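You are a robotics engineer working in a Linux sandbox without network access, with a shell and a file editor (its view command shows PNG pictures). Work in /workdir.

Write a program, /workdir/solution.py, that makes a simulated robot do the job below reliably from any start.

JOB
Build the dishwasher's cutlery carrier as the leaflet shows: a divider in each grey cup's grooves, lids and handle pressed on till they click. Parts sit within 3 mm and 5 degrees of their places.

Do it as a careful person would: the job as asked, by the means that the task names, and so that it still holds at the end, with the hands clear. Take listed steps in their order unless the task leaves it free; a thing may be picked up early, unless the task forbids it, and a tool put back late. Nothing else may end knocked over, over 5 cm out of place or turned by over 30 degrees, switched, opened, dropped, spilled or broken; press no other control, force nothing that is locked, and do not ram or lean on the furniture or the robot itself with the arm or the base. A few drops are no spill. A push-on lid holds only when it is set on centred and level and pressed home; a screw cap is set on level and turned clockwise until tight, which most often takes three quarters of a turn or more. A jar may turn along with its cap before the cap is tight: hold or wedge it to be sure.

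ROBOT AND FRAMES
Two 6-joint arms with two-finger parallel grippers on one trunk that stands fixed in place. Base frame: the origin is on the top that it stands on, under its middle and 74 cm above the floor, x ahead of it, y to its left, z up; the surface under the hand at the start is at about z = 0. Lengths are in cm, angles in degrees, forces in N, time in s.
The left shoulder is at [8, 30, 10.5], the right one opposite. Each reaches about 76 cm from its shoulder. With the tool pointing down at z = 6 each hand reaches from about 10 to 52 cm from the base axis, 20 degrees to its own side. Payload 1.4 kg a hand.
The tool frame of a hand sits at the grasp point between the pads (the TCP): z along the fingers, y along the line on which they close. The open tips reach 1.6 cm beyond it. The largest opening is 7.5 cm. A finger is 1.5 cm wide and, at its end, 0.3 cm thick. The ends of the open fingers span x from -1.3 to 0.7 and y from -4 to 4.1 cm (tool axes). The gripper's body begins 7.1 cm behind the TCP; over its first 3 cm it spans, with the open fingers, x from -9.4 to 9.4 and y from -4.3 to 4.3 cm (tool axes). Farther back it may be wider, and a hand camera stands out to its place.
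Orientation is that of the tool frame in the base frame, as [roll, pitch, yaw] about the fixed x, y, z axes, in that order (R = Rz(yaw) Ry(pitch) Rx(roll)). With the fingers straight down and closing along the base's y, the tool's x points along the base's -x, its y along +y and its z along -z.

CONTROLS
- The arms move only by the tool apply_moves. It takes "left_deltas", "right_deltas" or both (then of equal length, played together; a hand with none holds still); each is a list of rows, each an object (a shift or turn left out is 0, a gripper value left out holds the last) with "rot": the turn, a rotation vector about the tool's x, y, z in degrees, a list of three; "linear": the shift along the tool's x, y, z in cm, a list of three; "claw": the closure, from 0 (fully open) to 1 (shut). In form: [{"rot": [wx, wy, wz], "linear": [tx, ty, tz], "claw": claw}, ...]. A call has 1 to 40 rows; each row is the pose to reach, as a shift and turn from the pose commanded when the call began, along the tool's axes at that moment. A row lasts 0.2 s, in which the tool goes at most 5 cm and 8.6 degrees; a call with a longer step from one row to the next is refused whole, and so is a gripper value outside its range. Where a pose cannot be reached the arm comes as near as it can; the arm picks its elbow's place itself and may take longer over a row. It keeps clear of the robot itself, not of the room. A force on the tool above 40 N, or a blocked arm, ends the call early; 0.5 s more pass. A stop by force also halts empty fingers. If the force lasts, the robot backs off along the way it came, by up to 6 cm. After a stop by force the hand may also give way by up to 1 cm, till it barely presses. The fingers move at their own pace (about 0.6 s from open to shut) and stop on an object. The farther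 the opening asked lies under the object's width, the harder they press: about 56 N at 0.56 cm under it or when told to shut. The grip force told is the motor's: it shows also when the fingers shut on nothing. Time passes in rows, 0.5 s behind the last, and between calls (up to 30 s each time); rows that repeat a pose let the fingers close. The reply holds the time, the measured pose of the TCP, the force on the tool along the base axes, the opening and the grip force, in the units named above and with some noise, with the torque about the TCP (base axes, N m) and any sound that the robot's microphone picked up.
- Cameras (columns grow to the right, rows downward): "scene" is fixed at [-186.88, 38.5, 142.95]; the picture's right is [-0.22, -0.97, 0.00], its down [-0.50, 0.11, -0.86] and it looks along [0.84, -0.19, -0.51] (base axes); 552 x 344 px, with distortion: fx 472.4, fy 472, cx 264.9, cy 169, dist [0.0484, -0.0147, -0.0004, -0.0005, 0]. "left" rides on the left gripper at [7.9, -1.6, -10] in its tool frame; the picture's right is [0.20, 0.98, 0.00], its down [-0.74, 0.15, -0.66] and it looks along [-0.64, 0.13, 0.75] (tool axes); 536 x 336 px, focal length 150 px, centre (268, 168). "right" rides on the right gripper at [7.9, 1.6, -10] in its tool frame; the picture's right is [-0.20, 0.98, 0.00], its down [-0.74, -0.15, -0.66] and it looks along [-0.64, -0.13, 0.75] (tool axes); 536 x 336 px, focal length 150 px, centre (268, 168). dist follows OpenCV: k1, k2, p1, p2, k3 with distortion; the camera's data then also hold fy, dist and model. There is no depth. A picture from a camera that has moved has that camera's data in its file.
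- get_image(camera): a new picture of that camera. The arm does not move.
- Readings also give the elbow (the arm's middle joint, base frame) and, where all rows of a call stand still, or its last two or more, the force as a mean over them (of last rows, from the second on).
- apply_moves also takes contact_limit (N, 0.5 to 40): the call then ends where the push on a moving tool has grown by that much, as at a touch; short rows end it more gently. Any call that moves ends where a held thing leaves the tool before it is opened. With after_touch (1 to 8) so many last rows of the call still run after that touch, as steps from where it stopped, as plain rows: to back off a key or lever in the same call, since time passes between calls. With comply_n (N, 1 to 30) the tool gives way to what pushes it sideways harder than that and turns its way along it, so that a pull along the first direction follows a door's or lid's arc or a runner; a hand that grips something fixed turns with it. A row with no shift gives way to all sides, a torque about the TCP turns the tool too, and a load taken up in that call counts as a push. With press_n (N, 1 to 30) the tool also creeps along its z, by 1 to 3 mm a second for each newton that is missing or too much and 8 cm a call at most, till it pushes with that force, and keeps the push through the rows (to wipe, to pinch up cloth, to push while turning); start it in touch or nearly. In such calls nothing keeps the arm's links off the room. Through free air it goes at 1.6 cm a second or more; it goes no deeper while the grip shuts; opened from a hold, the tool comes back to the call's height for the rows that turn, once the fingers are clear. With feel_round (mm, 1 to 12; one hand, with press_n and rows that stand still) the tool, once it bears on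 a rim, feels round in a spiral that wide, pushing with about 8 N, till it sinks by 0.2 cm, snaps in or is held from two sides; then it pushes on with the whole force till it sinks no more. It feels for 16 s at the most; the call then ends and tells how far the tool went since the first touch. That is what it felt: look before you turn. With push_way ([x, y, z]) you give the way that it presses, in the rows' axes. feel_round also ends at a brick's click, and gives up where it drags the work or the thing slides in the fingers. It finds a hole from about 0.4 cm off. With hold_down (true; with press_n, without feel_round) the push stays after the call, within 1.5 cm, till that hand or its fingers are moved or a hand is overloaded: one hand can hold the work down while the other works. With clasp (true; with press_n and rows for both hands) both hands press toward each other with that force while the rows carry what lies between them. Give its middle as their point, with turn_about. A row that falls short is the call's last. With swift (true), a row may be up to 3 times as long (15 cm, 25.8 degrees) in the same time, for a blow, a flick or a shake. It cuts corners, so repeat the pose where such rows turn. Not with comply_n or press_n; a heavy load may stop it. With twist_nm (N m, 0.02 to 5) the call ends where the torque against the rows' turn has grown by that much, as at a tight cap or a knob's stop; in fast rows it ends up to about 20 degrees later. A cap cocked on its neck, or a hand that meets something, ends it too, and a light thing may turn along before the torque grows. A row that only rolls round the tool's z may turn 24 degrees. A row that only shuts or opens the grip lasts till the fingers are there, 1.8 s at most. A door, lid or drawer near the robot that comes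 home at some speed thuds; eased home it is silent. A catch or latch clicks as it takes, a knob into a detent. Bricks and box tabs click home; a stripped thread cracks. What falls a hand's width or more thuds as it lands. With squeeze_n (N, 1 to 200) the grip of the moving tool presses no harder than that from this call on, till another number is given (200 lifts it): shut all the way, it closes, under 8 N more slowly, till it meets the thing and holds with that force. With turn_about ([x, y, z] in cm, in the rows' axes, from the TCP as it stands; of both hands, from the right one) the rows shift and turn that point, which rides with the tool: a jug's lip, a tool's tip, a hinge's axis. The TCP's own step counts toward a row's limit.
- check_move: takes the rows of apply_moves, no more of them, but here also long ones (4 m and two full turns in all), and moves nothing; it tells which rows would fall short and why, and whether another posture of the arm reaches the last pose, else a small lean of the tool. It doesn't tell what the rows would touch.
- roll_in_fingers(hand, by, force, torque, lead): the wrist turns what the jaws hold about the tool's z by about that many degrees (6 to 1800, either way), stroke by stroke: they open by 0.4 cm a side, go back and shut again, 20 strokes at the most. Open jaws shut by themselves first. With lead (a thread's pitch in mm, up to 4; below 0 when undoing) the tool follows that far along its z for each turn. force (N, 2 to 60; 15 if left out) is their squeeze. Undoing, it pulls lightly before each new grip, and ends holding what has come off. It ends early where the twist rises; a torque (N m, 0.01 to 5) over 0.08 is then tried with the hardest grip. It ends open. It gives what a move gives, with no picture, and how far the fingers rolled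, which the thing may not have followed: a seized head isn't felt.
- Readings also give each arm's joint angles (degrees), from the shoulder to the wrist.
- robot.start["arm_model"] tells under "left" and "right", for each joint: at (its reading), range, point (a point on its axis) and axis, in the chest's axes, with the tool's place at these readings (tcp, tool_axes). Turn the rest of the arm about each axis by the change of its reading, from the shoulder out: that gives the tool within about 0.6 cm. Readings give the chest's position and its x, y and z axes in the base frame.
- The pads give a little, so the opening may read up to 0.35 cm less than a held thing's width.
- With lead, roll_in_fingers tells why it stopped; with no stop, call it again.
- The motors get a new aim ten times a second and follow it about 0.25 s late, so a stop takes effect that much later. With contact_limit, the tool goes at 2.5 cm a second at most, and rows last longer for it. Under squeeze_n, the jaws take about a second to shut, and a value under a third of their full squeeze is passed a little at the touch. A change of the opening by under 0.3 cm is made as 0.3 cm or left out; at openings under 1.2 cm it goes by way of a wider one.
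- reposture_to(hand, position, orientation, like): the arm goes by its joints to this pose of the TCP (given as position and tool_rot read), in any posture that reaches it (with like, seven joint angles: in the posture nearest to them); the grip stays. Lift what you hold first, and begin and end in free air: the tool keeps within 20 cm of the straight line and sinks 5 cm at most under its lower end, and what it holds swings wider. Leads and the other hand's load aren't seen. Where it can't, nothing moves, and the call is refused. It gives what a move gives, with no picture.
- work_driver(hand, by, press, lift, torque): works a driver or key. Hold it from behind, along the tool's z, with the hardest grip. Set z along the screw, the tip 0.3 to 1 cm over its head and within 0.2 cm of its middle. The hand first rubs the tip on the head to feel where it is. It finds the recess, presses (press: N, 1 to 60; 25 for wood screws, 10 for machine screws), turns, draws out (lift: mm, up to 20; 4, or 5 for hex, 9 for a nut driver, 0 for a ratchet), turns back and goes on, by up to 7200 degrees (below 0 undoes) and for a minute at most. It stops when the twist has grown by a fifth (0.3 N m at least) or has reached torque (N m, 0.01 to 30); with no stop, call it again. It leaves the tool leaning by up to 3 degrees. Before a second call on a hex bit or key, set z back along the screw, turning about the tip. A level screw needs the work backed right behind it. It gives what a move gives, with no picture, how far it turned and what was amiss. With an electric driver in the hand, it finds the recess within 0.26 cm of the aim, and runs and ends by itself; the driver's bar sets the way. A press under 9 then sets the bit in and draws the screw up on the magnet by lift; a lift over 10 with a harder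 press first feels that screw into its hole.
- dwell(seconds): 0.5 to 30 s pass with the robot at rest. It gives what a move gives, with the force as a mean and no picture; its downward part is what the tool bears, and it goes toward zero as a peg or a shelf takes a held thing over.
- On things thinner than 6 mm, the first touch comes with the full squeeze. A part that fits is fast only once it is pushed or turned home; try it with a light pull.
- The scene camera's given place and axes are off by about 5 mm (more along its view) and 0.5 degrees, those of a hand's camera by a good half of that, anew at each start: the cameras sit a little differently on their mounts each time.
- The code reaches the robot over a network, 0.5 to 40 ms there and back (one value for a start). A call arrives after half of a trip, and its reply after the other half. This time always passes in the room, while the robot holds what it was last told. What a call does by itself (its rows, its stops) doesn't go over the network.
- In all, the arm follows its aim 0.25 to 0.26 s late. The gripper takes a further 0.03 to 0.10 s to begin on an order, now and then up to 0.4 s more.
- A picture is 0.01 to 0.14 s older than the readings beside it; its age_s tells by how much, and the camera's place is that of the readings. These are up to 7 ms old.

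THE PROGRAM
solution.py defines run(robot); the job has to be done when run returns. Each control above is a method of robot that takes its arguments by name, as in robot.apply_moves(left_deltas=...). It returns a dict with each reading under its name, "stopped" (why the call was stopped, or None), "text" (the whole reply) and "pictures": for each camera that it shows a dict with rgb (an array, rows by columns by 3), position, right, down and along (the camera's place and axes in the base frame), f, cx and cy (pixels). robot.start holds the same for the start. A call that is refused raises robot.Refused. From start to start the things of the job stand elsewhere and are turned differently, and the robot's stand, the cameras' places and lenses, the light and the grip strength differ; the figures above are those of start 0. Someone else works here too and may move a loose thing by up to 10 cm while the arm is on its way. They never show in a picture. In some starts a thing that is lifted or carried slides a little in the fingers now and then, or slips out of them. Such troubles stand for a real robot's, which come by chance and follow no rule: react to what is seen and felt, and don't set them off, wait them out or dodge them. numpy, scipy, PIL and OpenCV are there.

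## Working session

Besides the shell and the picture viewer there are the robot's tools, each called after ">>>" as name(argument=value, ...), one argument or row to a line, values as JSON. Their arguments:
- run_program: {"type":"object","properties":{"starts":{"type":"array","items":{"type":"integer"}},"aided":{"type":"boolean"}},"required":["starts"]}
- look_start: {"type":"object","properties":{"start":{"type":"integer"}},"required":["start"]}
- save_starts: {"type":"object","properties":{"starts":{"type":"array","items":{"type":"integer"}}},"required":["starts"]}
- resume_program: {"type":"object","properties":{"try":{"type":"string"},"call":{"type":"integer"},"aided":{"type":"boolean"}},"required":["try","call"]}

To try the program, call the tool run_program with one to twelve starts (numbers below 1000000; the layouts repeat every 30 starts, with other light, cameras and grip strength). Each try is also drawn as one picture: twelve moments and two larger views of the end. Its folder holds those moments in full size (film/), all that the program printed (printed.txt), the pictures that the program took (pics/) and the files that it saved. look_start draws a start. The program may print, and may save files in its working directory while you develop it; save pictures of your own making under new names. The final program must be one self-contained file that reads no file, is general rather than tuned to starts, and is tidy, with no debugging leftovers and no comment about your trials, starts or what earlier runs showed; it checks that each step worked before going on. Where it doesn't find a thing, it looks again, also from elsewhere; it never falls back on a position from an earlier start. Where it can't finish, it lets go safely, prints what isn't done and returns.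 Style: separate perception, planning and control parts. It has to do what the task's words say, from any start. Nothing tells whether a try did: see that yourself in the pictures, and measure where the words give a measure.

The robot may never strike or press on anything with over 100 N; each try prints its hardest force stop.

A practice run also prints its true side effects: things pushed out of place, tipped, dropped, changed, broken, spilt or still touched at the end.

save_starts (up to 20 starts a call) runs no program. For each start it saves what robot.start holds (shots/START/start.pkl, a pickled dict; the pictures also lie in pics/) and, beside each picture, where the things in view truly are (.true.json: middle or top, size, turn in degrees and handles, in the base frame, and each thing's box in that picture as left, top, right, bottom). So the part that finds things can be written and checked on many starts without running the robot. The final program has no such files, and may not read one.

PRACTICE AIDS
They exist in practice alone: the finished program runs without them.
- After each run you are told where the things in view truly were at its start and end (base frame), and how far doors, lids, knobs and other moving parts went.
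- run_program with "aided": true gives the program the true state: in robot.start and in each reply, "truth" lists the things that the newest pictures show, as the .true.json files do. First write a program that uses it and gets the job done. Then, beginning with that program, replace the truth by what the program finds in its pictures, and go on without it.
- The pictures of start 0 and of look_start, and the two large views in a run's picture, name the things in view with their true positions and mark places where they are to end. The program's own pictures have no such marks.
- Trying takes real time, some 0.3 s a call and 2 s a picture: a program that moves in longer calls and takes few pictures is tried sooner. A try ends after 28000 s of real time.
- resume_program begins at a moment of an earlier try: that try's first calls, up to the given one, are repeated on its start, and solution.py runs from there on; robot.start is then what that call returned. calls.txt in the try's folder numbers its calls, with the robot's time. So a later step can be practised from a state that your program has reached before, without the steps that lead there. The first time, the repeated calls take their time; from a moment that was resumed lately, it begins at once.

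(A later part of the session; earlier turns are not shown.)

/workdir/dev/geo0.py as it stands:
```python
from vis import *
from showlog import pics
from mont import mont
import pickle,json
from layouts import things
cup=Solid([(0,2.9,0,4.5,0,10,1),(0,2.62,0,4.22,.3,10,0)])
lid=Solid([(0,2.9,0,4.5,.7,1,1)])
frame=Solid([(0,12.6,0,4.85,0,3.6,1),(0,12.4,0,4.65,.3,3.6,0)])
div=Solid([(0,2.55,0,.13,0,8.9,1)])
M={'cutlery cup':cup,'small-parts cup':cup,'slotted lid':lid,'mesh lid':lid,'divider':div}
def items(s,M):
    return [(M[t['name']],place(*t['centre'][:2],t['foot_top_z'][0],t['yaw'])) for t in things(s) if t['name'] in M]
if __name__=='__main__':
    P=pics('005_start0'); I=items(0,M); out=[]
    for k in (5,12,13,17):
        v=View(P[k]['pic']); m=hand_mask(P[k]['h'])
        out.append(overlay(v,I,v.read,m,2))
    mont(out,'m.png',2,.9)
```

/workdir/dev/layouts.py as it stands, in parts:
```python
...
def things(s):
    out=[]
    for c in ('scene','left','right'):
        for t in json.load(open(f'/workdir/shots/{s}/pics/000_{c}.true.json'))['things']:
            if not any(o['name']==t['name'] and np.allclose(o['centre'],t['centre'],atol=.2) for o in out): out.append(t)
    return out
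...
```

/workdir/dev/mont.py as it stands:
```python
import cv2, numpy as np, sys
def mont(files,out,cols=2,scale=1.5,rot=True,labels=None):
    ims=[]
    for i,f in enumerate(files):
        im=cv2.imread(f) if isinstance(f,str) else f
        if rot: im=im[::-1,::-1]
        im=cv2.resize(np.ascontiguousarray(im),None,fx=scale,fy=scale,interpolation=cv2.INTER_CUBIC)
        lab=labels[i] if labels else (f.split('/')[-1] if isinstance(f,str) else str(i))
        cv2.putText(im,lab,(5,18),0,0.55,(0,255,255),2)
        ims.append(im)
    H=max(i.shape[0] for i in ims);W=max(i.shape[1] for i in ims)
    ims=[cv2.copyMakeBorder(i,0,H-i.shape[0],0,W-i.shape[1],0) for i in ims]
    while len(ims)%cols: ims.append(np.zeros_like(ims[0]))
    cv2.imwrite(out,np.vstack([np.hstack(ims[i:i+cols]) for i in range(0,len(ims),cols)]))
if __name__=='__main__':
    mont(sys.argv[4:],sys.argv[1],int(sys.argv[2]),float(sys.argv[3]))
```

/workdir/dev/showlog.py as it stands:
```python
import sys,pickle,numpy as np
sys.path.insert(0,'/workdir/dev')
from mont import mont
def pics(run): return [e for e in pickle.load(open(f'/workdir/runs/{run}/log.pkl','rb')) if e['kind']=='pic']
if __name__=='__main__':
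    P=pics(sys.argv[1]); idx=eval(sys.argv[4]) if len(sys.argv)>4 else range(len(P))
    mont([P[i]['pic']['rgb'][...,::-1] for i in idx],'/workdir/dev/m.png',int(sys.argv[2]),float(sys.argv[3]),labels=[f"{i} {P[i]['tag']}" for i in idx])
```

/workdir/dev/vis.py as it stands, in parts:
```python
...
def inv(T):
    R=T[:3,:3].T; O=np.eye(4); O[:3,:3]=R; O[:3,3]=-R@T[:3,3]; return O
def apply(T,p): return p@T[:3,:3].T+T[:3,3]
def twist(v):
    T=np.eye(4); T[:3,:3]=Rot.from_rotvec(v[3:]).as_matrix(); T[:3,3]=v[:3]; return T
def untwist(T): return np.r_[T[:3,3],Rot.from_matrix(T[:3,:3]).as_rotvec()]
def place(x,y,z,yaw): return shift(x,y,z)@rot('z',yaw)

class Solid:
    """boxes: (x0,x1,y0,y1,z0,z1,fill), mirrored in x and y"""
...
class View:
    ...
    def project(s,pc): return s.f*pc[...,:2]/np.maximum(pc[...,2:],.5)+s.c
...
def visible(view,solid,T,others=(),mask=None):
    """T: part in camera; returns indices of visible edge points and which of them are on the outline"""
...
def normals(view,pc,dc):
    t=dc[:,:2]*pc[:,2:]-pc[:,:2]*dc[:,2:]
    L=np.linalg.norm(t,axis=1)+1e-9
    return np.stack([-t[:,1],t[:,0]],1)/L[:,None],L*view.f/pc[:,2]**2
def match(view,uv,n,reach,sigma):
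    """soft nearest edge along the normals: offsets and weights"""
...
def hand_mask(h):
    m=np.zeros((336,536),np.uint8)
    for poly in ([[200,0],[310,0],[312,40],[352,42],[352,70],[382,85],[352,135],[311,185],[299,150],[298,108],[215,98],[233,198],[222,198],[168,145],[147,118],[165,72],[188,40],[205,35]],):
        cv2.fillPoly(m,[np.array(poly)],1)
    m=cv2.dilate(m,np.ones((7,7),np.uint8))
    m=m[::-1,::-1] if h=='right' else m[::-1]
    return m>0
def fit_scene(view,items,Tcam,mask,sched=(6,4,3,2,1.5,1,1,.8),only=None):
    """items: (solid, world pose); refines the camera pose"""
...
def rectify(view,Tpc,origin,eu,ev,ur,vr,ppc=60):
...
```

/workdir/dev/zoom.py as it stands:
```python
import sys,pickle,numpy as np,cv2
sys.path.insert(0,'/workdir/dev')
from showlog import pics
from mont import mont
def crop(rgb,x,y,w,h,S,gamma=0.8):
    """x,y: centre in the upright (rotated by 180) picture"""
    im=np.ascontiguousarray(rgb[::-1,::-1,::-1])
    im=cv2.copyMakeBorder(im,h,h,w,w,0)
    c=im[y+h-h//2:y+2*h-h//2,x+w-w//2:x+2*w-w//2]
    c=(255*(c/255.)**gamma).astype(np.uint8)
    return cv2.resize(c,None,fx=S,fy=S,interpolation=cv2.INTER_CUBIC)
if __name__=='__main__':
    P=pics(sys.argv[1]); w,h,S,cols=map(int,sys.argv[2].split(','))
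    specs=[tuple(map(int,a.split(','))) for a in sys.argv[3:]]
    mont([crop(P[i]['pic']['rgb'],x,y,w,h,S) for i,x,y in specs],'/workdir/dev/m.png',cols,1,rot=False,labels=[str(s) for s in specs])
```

View /workdir/dev/m.png

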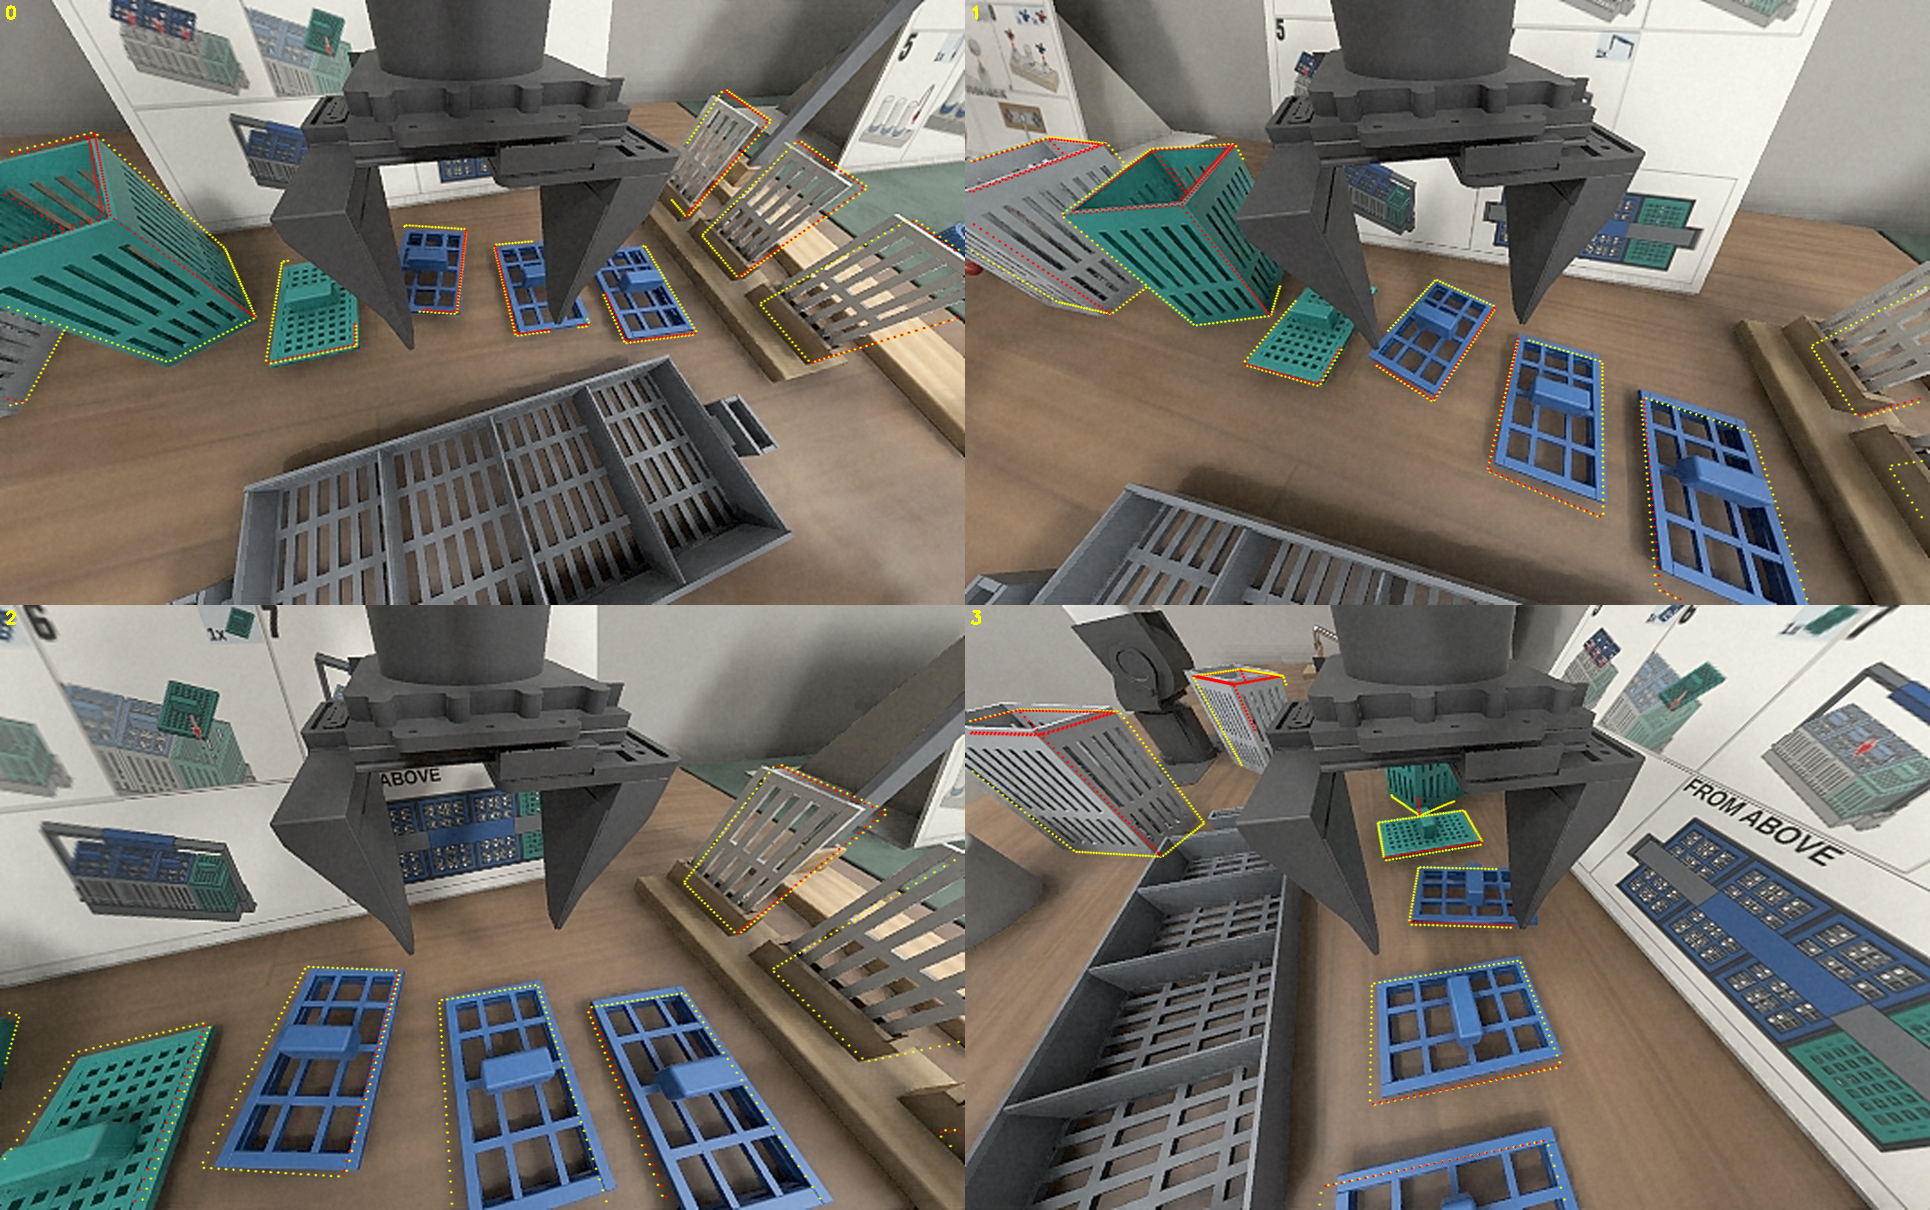

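```bash
cd /workdir/dev; cat > geo1.py <<'EOF'
from geo0 import *
np.set_printoptions(precision=2,suppress=True,linewidth=200)
P=pics('005_start0'); I=items(0,M); TH=things(0)
V={}
for k in range(4,22):
    v=View(P[k]['pic']); m=hand_mask(P[k]['h'])
    v.T,sc=fit_scene(v,I,v.read,m,sched=(8,6,5,4,3,2,1.5,1,1,.8,.8,.8)); V[k]=v
    d=untwist(inv(v.read)@v.T); print(k,sc.round(2),v.read[:3,:3]@d[:3],np.degrees(v.read[:3,:3]@d[3:]))
def pose(name,n=0):
    t=[t for t in TH if t['name']==name][n]; return place(*t['centre'][:2],t['foot_top_z'][0],t['yaw'])
out=[]
out.append(rectify(V[13],inv(V[13].T)@pose('slotted lid',2),(0,0,1),(1,0,0),(0,1,0),(-3.5,3.5),(-5,5)))
out.append(rectify(V[17],inv(V[17].T)@pose('slotted lid',1),(0,0,1),(1,0,0),(0,1,0),(-3.5,3.5),(-5,5)))
out.append(rectify(V[15],inv(V[15].T)@pose('mesh lid'),(0,0,1),(1,0,0),(0,1,0),(-3.5,3.5),(-5,5)))
out.append(rectify(V[7],inv(V[7].T)@pose('divider',0),(0,.13,0),(1,0,0),(0,0,1),(-3.5,3.5),(-.5,9.5)))
G=pose('small-parts cup')
out.append(rectify(V[15],inv(V[15].T)@G,(0,4.5,0),(1,0,0),(0,0,1),(-3.5,3.5),(-.2,10.3)))
out.append(rectify(V[15],inv(V[15].T)@G,(-2.9,0,0),(0,1,0),(0,0,1),(-5,5),(-.2,10.3)))
G=pose('cutlery cup',0)
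out.append(rectify(V[10],inv(V[10].T)@G,(0,4.5,0),(1,0,0),(0,0,1),(-3.5,3.5),(-.2,10.3)))
out.append(rectify(V[10],inv(V[10].T)@G,(2.9,0,0),(0,1,0),(0,0,1),(-5,5),(-.2,10.3)))
cv2.imwrite('m.png',np.vstack([cv2.copyMakeBorder(np.hstack(out[:4]),0,0,0,360,0),np.hstack(out[4:])]))
EOF
python3 geo1.py
```

```text
4 0.8 [-0.95  0.33  0.07] [-0.36 -1.05 -1.67]
5 0.78 [-0.39  0.66 -0.09] [-0.62 -1.34 -1.28]
6 0.8 [-0.37  0.63  0.01] [-0.61 -1.24 -1.35]
7 0.77 [-0.33  0.66  0.07] [-0.65 -1.15 -1.43]
8 0.76 [-0.68 -0.56  0.03] [ 0.12 -1.49 -0.88]
9 0.81 [-0.74 -0.23  0.06] [-0.26 -1.33 -1.62]
10 0.86 [-0.79 -0.22 -0.05] [-0.5  -1.22 -1.7 ]
11 0.79 [-0.68  0.49 -0.13] [-0.29 -1.23 -1.32]
12 0.8 [-0.74  0.45 -0.02] [-0.47 -1.08 -1.57]
13 0.79 [-0.4   0.68  0.09] [-0.52 -0.79 -1.52]
14 0.86 [-0.68  0.51  0.03] [-0.38 -0.82 -1.58]
15 0.82 [-0.8   0.43 -0.09] [-0.31 -1.02 -1.6 ]
16 0.8 [-0.71 -0.35  0.26] [-0.92 -0.77 -1.71]
17 0.79 [-0.77 -0.13  0.35] [-0.65 -1.04 -1.4 ]
18 0.76 [-0.48  0.82  0.17] [-0.7  -1.05 -1.48]
19 0.81 [0.16 0.64 0.23] [-0.36 -0.55 -1.58]
20 0.58 [ 0.54 -0.66  1.91] [ 3.33  2.1  -0.05]
21 0.82 [ 0.31 -0.29  0.18] [ 1.85 -0.81 -1.16]
```

View /workdir/dev/m.png

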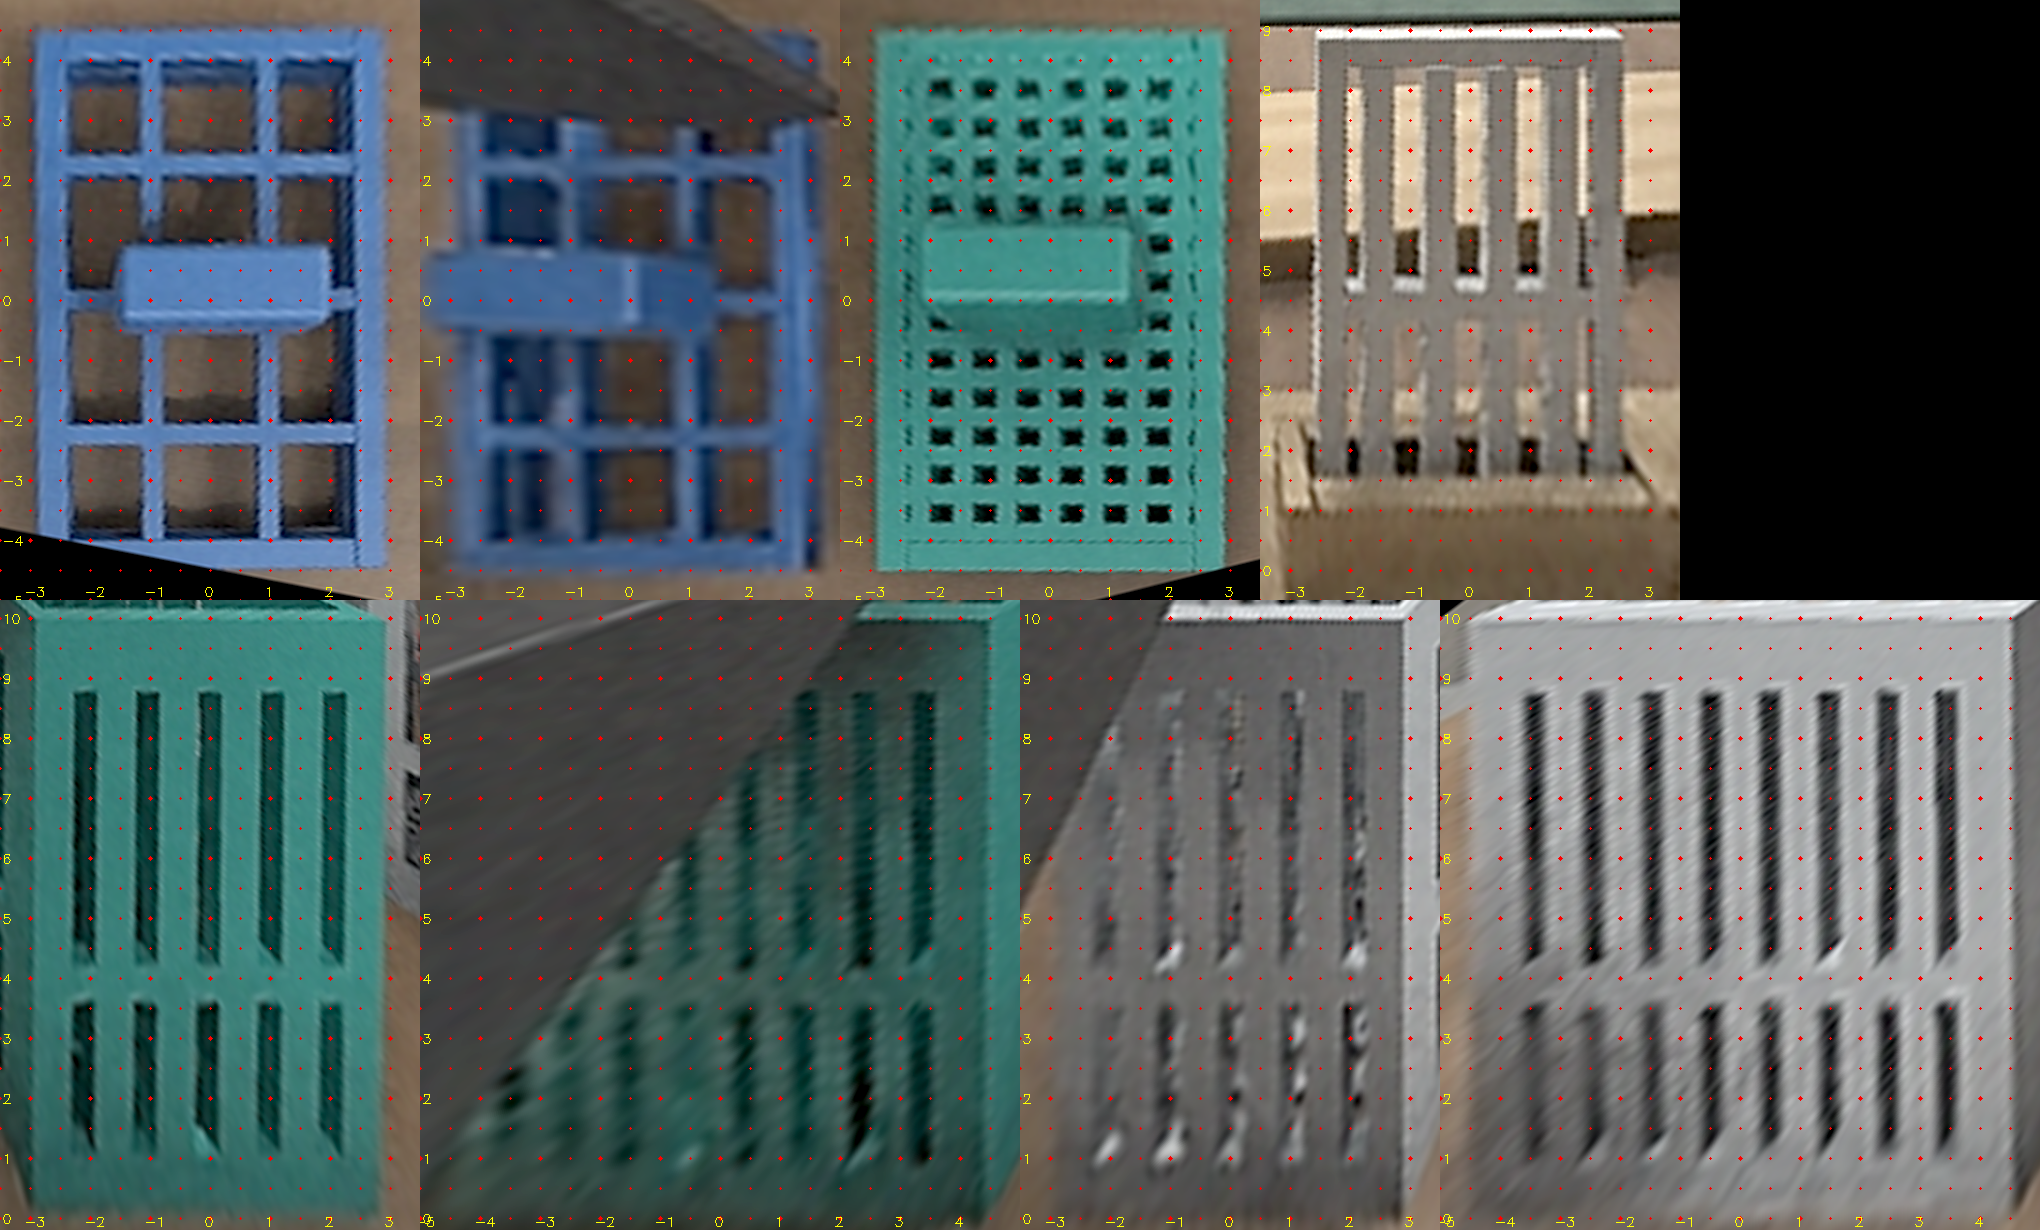

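```bash
cd /workdir/dev; cat > geo2.py <<'EOF'
from geo0 import *
np.set_printoptions(precision=2,suppress=True,linewidth=200)
def cupb():
    B=[(0,2.9,0,4.5,0,10,1),(0,2.6,0,4.2,.3,10,0)]
    for z in ((1,3.6),(4.2,8.8)):
        B+=[(max(x-.2,0),x+.2,4.2,4.5,*z,0) for x in (0,1.04,2.08)]+[(2.6,2.9,y-.2,y+.2,*z,0) for y in (.4875,1.4625,2.4375,3.4125)]
    return B
lidb=[(0,2.9,0,4.5,.7,1,1),(0,2.55,0,4.15,0,.7,1),(0,2.4,0,4.0,0,.7,0)]
knob=[(0,1.5,0,.5,1,2.6,1)]
blue=lidb+[(*x,*y,.7,1,0) for x in ((0,.817),(1.117,2.4)) for y in ((.15,2.1),(2.4,4))]+knob
mesh=lidb+[(x-.21,x+.21,y-.17,y+.17,.7,1,0) for x in (.3625,1.0875,1.8125) for y in np.arange(.5,6)*9/14]+knob
divb=[(0,2.55,0,.13,0,8.9,1)]+[(*x,0,.13,*z,0) for x in ((0,.26),(.76,1.28),(1.78,2.05)) for z in ((.5,4.2),(4.7,8.4))]
M={'cutlery cup':Solid(cupb()),'small-parts cup':Solid(cupb()),'slotted lid':Solid(blue),'mesh lid':Solid(mesh),'divider':Solid(divb)}
if __name__=='__main__':
  P=pics('005_start0'); I=items(0,M); TH=things(0)
  V={}
  for k in list(range(4,22)):
    v=View(P[k]['pic']); m=hand_mask(P[k]['h'])
    v.T,sc=fit_scene(v,I,v.read,m,sched=(8,6,5,4,3,2),only=None) if 0 else fit_scene(v,items(0,__import__('geo0').M),v.read,m,sched=(8,6,5,4,3,2,1.5,1,1))
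    v.T,sc=fit_scene(v,I,v.T,m,sched=(2,1.5,1,1,.8,.8)); V[k]=v
    d=untwist(inv(v.read)@v.T); print(k,sc.round(2),v.read[:3,:3]@d[:3],np.degrees(v.read[:3,:3]@d[3:]))
  pickle.dump(V,open('V5.pkl','wb'))
  def pose(name,n=0):
    t=[t for t in TH if t['name']==name][n]; return place(*t['centre'][:2],t['foot_top_z'][0],t['yaw'])
  G=pose('carrier frame');out=[]
  out.append(rectify(V[6],inv(V[6].T)@G,(0,0,3.6),(1,0,0),(0,1,0),(-1,15.5),(-5.3,5.3)))
  out.append(rectify(V[6],inv(V[6].T)@G,(0,0,.3),(1,0,0),(0,1,0),(-1,15.5),(-5.3,5.3)))
  out.append(rectify(V[11],inv(V[11].T)@G,(0,0,3.6),(1,0,0),(0,1,0),(-15.5,1),(-5.3,5.3)))
  out.append(rectify(V[8],inv(V[8].T)@G,(0,0,3.6),(1,0,0),(0,1,0),(-1,15.5),(-5.3,5.3)))
  mont(out,'m.png',2,1,rot=False)
EOF
python3 geo2.py
```

```text
4 0.72 [-0.94  0.32  0.08] [-0.36 -1.   -1.66]
5 0.74 [-0.4   0.67 -0.1 ] [-0.63 -1.39 -1.28]
6 0.78 [-0.4   0.65  0.  ] [-0.64 -1.27 -1.32]
7 0.77 [-0.36  0.67  0.07] [-0.69 -1.19 -1.4 ]
8 0.76 [-0.77 -0.51  0.07] [ 0.05 -1.53 -1.02]
9 0.81 [-0.74 -0.24  0.05] [-0.22 -1.33 -1.62]
10 0.76 [-0.8  -0.2  -0.05] [-0.54 -1.23 -1.69]
11 0.77 [-0.69  0.5  -0.12] [-0.3  -1.23 -1.35]
12 0.75 [-0.75  0.5   0.02] [-0.54 -1.02 -1.59]
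13 0.74 [-0.39  0.67  0.1 ] [-0.51 -0.79 -1.51]
14 0.81 [-0.69  0.52  0.04] [-0.41 -0.87 -1.56]
15 0.75 [-0.81  0.47 -0.08] [-0.39 -1.   -1.65]
16 0.76 [-0.7  -0.38  0.24] [-0.86 -0.8  -1.69]
17 0.75 [-0.77 -0.13  0.32] [-0.62 -1.04 -1.4 ]
18 0.78 [-0.5   0.72  0.06] [-0.49 -1.14 -1.4 ]
19 0.72 [0.07 0.7  0.16] [-0.52 -0.81 -1.57]
20 0.52 [ 0.18 -0.77  1.61] [3.57 0.61 0.32]
21 0.69 [ 0.29 -0.16  0.25] [ 1.58 -0.87 -1.28]
```

View /workdir/dev/m.png

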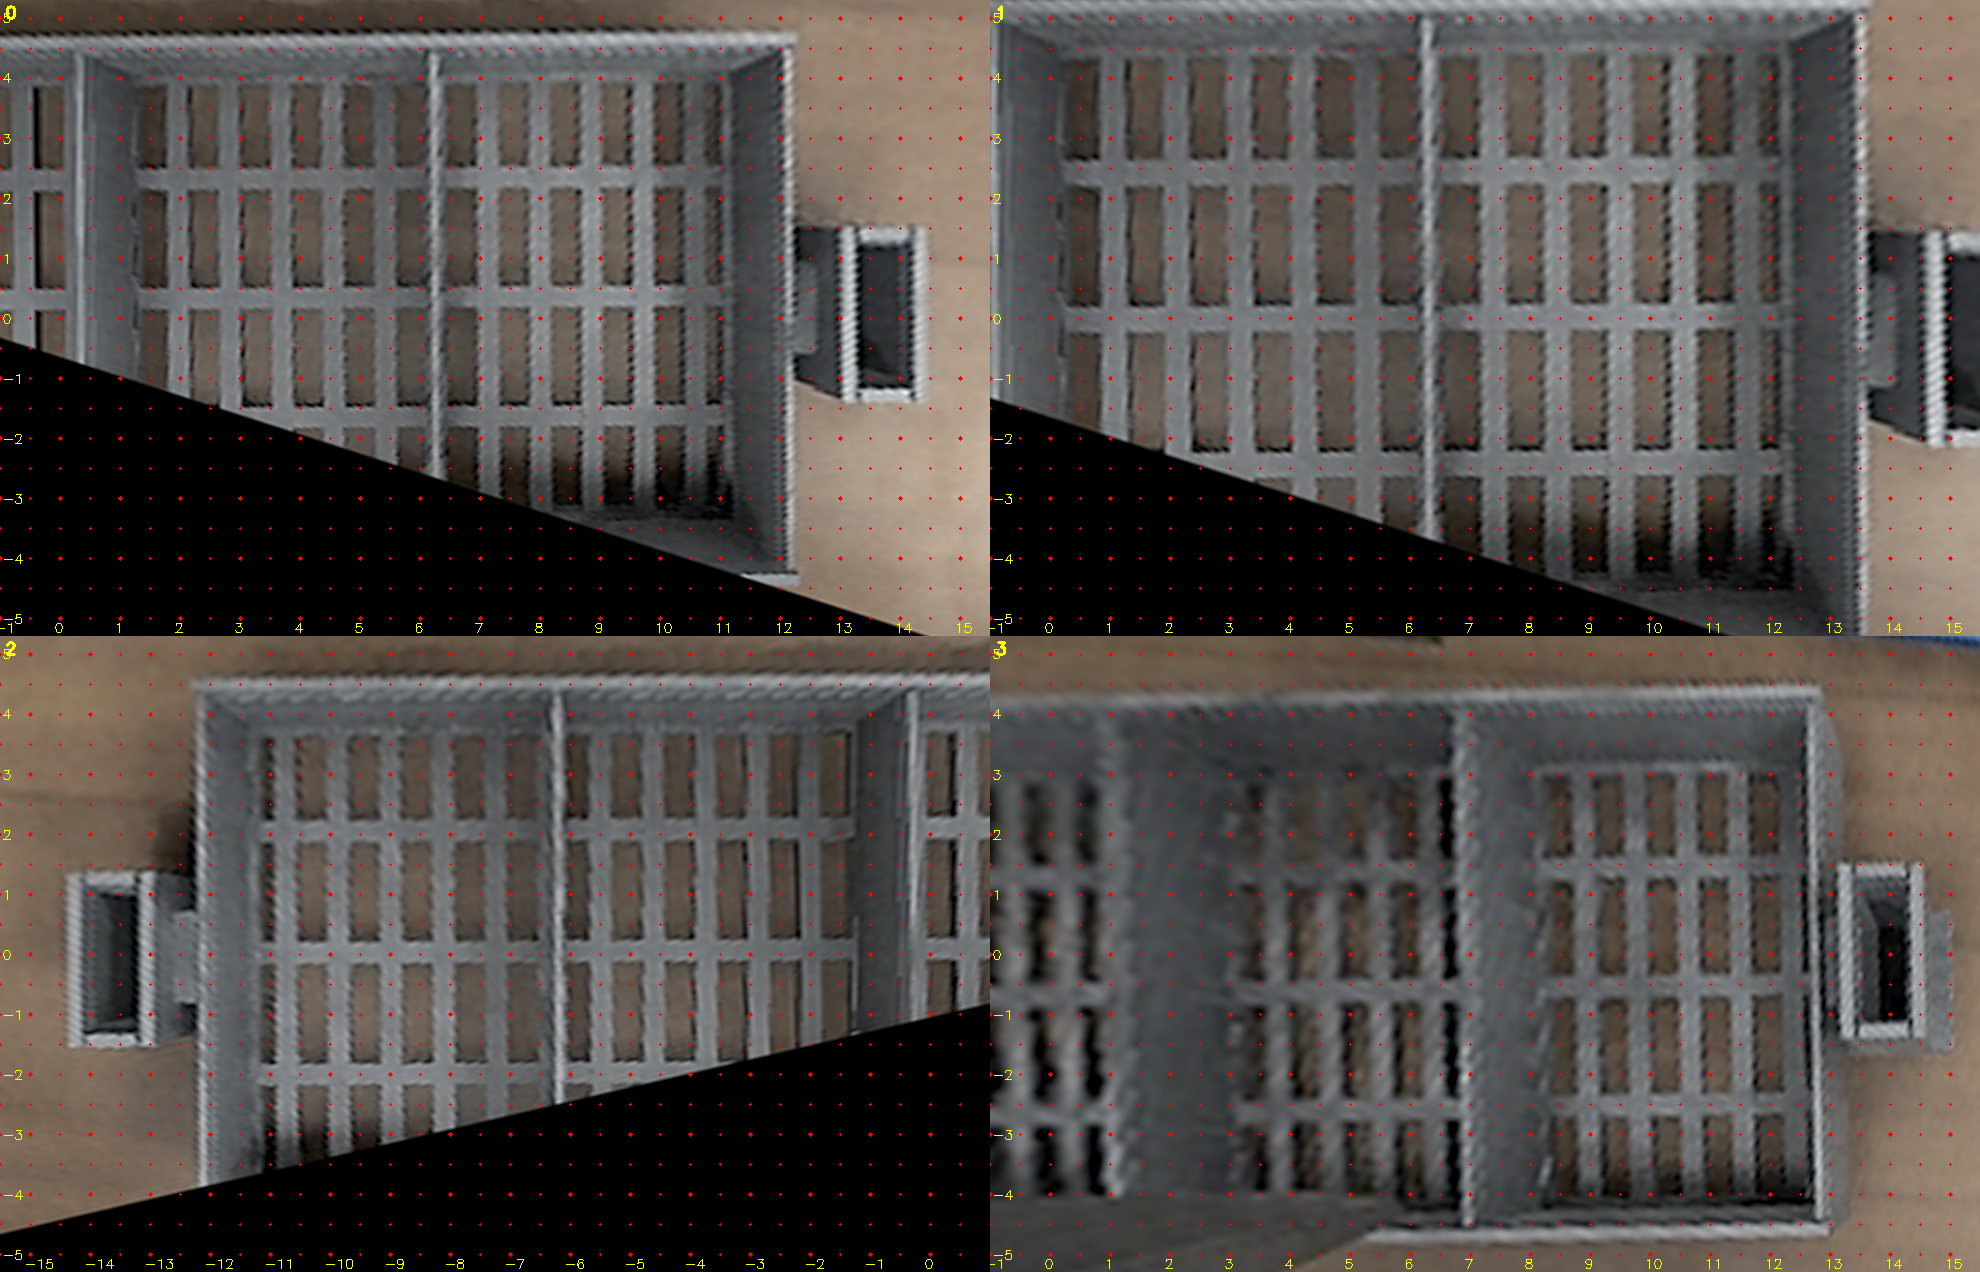

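```bash
cd /workdir/dev; cat > geo3.py <<'EOF'
from geo2 import *
frameb=[(0,12.6,0,4.85,0,3.0,1),(.1,6.15,0,4.62,.3,3,0),(6.35,12.38,0,4.62,.3,3,0)]
frameb+=[(a,b,*y,0,.3,0) for a,b in [(k*1.05+.2,min(k*1.05+.85,12.2)) for k in range(12)] for y in ((.2,2.22),(2.62,4.45))]
frameb=[(0,12.6,0,4.85,0,.3,1)]+frameb[3:]+[(0,12.6,4.62,4.85,0,3,1),(0,.1,0,4.85,0,3,1),(6.15,6.35,0,4.85,0,3,1),(12.38,12.6,0,4.85,0,3,1)]
frameb+=[(12.6,14.8,0,1.2,0,.3,1),(12.6,13.1,0,.8,0,2.4,1),(13.1,14.4,0,1.45,0,3.6,1),(13.35,14.15,0,1.15,.3,3.6,0)]
handleb=[(13.45,14.05,0,1.0,0,17.5,1),(0,14.05,0,1.0,16.3,17.5,1),(0,5,0,1.2,16.0,17.8,1)]
M['carrier frame']=Solid(frameb); M['carrier handle']=Solid(handleb)
def bundle(views,items_of,solids,its=6,sg=1.0):
    """views: list of (view,mask,items); solves camera poses and cut positions"""
    keys=[(n,a,round(abs(c),3)) for n,so in solids.items() for a in range(3) for c in so.cuts[a] if (c>0 or a==2)]
    keys=sorted(set(keys)); idx={k:i for i,k in enumerate(keys)}; x=np.zeros(len(keys))
    name={id(so):n for n,so in solids.items()}
    data=[]
    for v,m,I in views:
        W=inv(v.T); D=[]
        for k,(so,T) in enumerate(I):
            i,_=visible(v,so,W@T,[(a,W@b) for j,(a,b) in enumerate(I) if j!=k],m)
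            if not len(i): continue
            A=np.zeros((len(i),3,len(keys)),np.float32)
            if id(so) in name:
              for a in range(3):
                for r,j in enumerate(i):
                    if so.d[j,a]==0 and (a==2 or so.p[j,a]!=0): A[r,a,idx[(name[id(so)],a,round(abs(so.p[j,a]),3))]]=1 if a==2 else np.sign(so.p[j,a])
            D.append((so,T,i,A))
        data.append(D)
    for it in range(its):
        H=np.eye(len(keys))/.05**2*.3; g=-H@x; keep=[]
        for (v,m,I),D in zip(views,data):
            W=inv(v.T); Js=[];Ks=[];rs=[];ws=[]
            for so,T,i,A in D:
                Tc=W@T; pc=apply(Tc,so.p[i]+A@x); n,L=normals(v,pc,so.d[i]@Tc[:3,:3].T)
                r,w=match(v,v.project(pc),n,3,sg); w=w*np.minimum(L*.15,1)*np.clip(20/np.linalg.norm(pc,axis=1),0,1)**2
                J=jac(v,pc,n); Js.append(J);Ks.append(np.einsum('ni,nik->nk',J[:,:3]@Tc[:3,:3],A));rs.append(r);ws.append(w)
            J,K,r,w=map(np.concatenate,(Js,Ks,rs,ws))
            Hi=np.linalg.inv(J.T@(J*w[:,None])+np.eye(6)); B=K.T@(J*w[:,None]); gj=J.T@(w*r)
            H+=K.T@(K*w[:,None])-B@Hi@B.T; g+=K.T@(w*r)-B@Hi@gj; keep.append((Hi,B,gj))
        dx=np.linalg.solve(H,g); x+=dx
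        for (v,m,I),(Hi,B,gj) in zip(views,keep): v.T=inv(twist(Hi@(gj-B.T@dx))@inv(v.T))
    sd=np.sqrt(np.diag(np.linalg.inv(H)))
    for n in solids:
        for a in range(3):
            print(n,'xyz'[a],' '.join('%.2f>%.2f%s'%(k[2],k[2]+x[idx[k]],'?' if sd[idx[k]]>.03 else '') for k in keys if k[:2]==(n,a)))
if __name__=='__main__':
    P=pics('005_start0'); I=items(0,M); TH=things(0); V=pickle.load(open('V5.pkl','rb'))
    for k in (22,23,24): V[k]=View(P[k]['pic'])
    for k in (20,21,22,23,24):
        v=V[k]; T=v.read.copy(); T[:3,:3]=Rot.from_rotvec([-.4,-1,-1.4],degrees=True).as_matrix()@T[:3,:3]; v.T=T
        v.T[:3,3]+=[.4,.5,0] if k==20 else 0
    for k,v in V.items():
        v.T,sc=fit_scene(v,I,v.T,hand_mask('right'),sched=(4,3,2,1.5,1,1,.8,.8) if k>=20 else (2,1.5,1,1,.8,.8))
        d=untwist(inv(v.read)@v.T); print(k,sc.round(2),v.read[:3,:3]@d[:3],np.degrees(v.read[:3,:3]@d[3:]))
    bundle([(v,hand_mask('right'),I) for v in V.values()],None,M)
    pickle.dump(V,open('V5b.pkl','wb'))
    def pose(name,n=0):
        t=[t for t in TH if t['name']==name][n]; return place(*t['centre'][:2],t['foot_top_z'][0],t['yaw'])
    G=pose('carrier handle');out=[]
    out.append(rectify(V[19],inv(V[19].T)@G,(0,1,0),(1,0,0),(0,0,1),(-15.5,4),(-1,19),40))
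    out.append(rectify(V[18],inv(V[18].T)@G,(0,1,0),(1,0,0),(0,0,1),(-4,15.5),(-1,19),40))
    out.append(rectify(V[23],inv(V[23].T)@G,(-14.05,0,0),(0,1,0),(0,0,1),(-4,4),(-1,19),40))
    o2=rectify(V[23],inv(V[23].T)@G,(0,0,17.5),(1,0,0),(0,1,0),(-15.5,16),(-3,3),60)
    o=np.hstack(out); cv2.imwrite('m.png',np.vstack([o,o2[:,:o.shape[1]]]))
EOF
python3 geo3.py
```

```text
4 0.73 [-0.95  0.3   0.06] [-0.32 -1.04 -1.66]
5 0.73 [-0.4   0.71 -0.12] [-0.67 -1.43 -1.31]
6 0.76 [-0.41  0.71 -0.02] [-0.73 -1.37 -1.37]
7 0.75 [-0.37  0.64  0.06] [-0.67 -1.24 -1.37]
8 0.76 [-0.79 -0.28  0.14] [-0.27 -1.41 -1.59]
9 0.77 [-0.71 -0.26  0.05] [-0.21 -1.29 -1.61]
10 0.74 [-0.74 -0.23 -0.07] [-0.43 -1.17 -1.61]
11 0.76 [-0.76  0.56 -0.17] [-0.35 -1.45 -1.4 ]
12 0.74 [-0.78  0.48 -0.02] [-0.53 -1.17 -1.59]
13 0.73 [-0.39  0.67  0.1 ] [-0.51 -0.78 -1.5 ]
14 0.81 [-0.69  0.52  0.04] [-0.41 -0.87 -1.56]
15 0.75 [-0.81  0.47 -0.08] [-0.39 -1.   -1.65]
16 0.74 [-0.68 -0.4   0.15] [-0.66 -0.83 -1.66]
17 0.73 [-0.78 -0.15  0.28] [-0.55 -1.11 -1.4 ]
18 0.75 [-0.47  0.67  0.06] [-0.4  -1.07 -1.38]
19 0.72 [0.02 0.57 0.13] [-0.25 -0.91 -1.43]
20 0.73 [0.38 0.37 0.29] [-0.32 -0.9  -1.4 ]
21 0.57 [ 0.44  0.75 -0.29] [-1.28 -0.94 -2.08]
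22 0.52 [-0.04 -0.18 -1.06] [-0.44 -1.79  0.25]
23 0.6 [-0.05 -0.45 -0.31] [ 0.18 -1.17  0.33]
24 0.45 [-0.86  0.58  0.02] [-0.36 -1.88 -2.14]
cutlery cup x 0.20>0.19 0.84>0.83 1.24>1.21 1.88>1.86 2.28>2.24 2.60>2.60 2.90>2.87
cutlery cup y 0.29>0.31 0.69>0.64 1.26>1.29 1.66>1.66 2.24>2.28 2.64>2.65 3.21>3.27 3.61>3.64 4.20>4.21 4.50>4.55
cutlery cup z 0.00>-0.02 0.30>0.29? 1.00>1.00? 3.60>3.58 4.20>4.23 8.80>8.78 10.00>9.99
small-parts cup x 0.20>0.19 0.84>0.85 1.24>1.22 1.88>1.89 2.28>2.26 2.60>2.58 2.90>2.93
small-parts cup y 0.29>0.29 0.69>0.69 1.26>1.27 1.66>1.64 2.24>2.24 2.64>2.61 3.21>3.20 3.61>3.59 4.20>4.16 4.50>4.44
small-parts cup z 0.00>-0.00 0.30>0.29? 1.00>1.01 3.60>3.56 4.20>4.19 8.80>8.78 10.00>9.98
slotted lid x 0.82>0.77 1.12>1.16 1.50>1.57 2.40>2.37 2.55>2.44 2.90>2.92
slotted lid y 0.15>0.19 0.50>0.57 2.10>2.06 2.40>2.44 4.00>3.98 4.15>4.09 4.50>4.53
slotted lid z 0.00>-0.05 0.70>0.68 1.00>0.98 2.60>2.52
mesh lid x 0.15>0.17 0.57>0.56 0.88>0.89 1.30>1.28 1.50>1.49 1.60>1.62 2.02>2.00 2.40>2.43? 2.55>2.60 2.90>2.90
mesh lid y 0.15>0.18 0.49>0.48 0.50>0.51 0.79>0.83 1.13>1.12 1.44>1.46 1.78>1.76 2.08>2.10 2.42>2.40 2.72>2.74 3.06>3.04 3.37>3.38 3.71>3.68 4.00>4.02? 4.15>4.22 4.50>4.52
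mesh lid z 0.00>0.22? 0.70>0.64 1.00>0.97 2.60>2.65
divider x 0.26>0.26 0.76>0.76 1.28>1.28 1.78>1.79 2.05>2.06 2.55>2.54
divider y 0.13>0.14
divider z 0.00>-0.04 0.50>0.51? 4.20>4.16 4.70>4.67 8.40>8.37 8.90>8.87
carrier frame x 0.10>0.11 0.20>0.24 0.85>0.84 1.25>1.26 1.90>1.88 2.30>2.30 2.95>2.93 3.35>3.35 4.00>3.98 4.40>4.40 5.05>5.03 5.45>5.45 6.10>6.06 6.15>6.13 6.35>6.30 6.50>6.50 7.15>7.13 7.55>7.54 8.20>8.18 8.60>8.59 9.25>9.23 9.65>9.65 10.30>10.29 10.70>10.70 11.35>11.34 11.75>11.75 12.20>12.10 12.38>12.34 12.60>12.50 13.10>12.99 13.35>13.24 14.15>14.17 14.40>14.41 14.80>14.84
carrier frame y 0.20>0.21 0.80>0.81 1.15>1.20 1.20>1.13? 1.45>1.43 2.22>2.22 2.62>2.64 4.45>4.35 4.62>4.60 4.85>4.85
carrier frame z 0.00>0.05 0.30>0.37 2.40>2.56? 3.00>2.87 3.60>3.60
carrier handle x 5.00>5.04? 13.45>13.40 14.05>14.05
carrier handle y 1.00>0.99 1.20>1.22
carrier handle z 0.00>0.01? 16.00>15.96 16.30>16.40 17.50>17.61 17.80>17.79
```

View /workdir/dev/m.png

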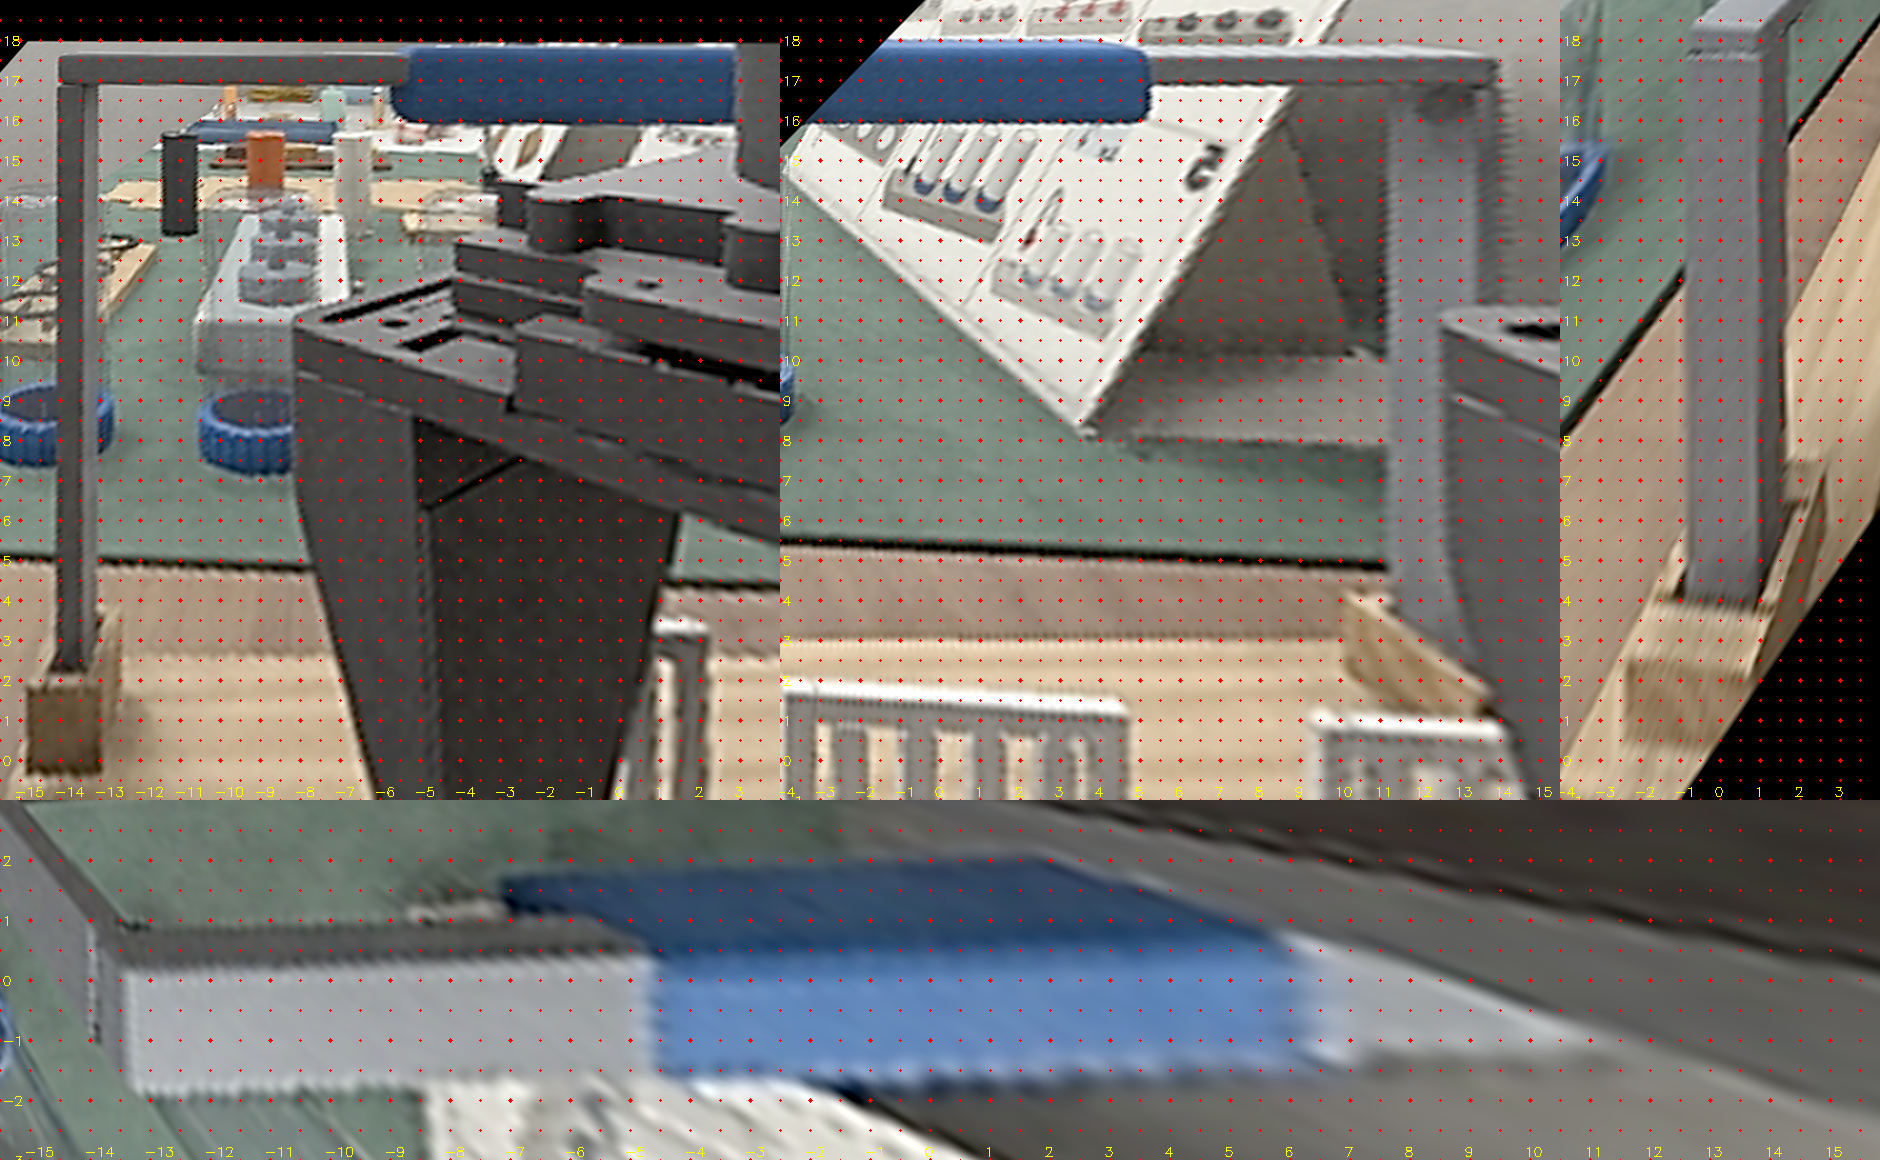

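```bash
cd /workdir/dev; python3 - <<'EOF'
from zoom import *
P=pics('005_start0'); out=[]
def grid(im,x,y,w,h,S):
    for X in range((x-w//2)//20*20+20,x+w//2,20):
        for Y in range((y-h//2)//20*20+20,y+h//2,20):
            cv2.circle(im,(int((X-(x-w//2)+.5)*S),int((Y-(y-h//2)+.5)*S)),2,(0,0,255),-1)
        cv2.putText(im,str(X),(int((X-(x-w//2))*S)-12,im.shape[0]-5),0,.4,(0,255,255),1)
    for Y in range((y-h//2)//20*20+20,y+h//2,20): cv2.putText(im,str(Y),(0,int((Y-(y-h//2))*S)+5),0,.4,(0,255,255),1)
    return im
for i in (24,26,28): out.append(grid(crop(P[i]['pic']['rgb'],265,105,250,210,3,.55),265,105,250,210,3))
out.append(crop(P[24]['pic']['rgb'],62,105,125,105,6,.55))
mont(out,'m.png',2,1,rot=False)
EOF
```

```text
(no output)
```

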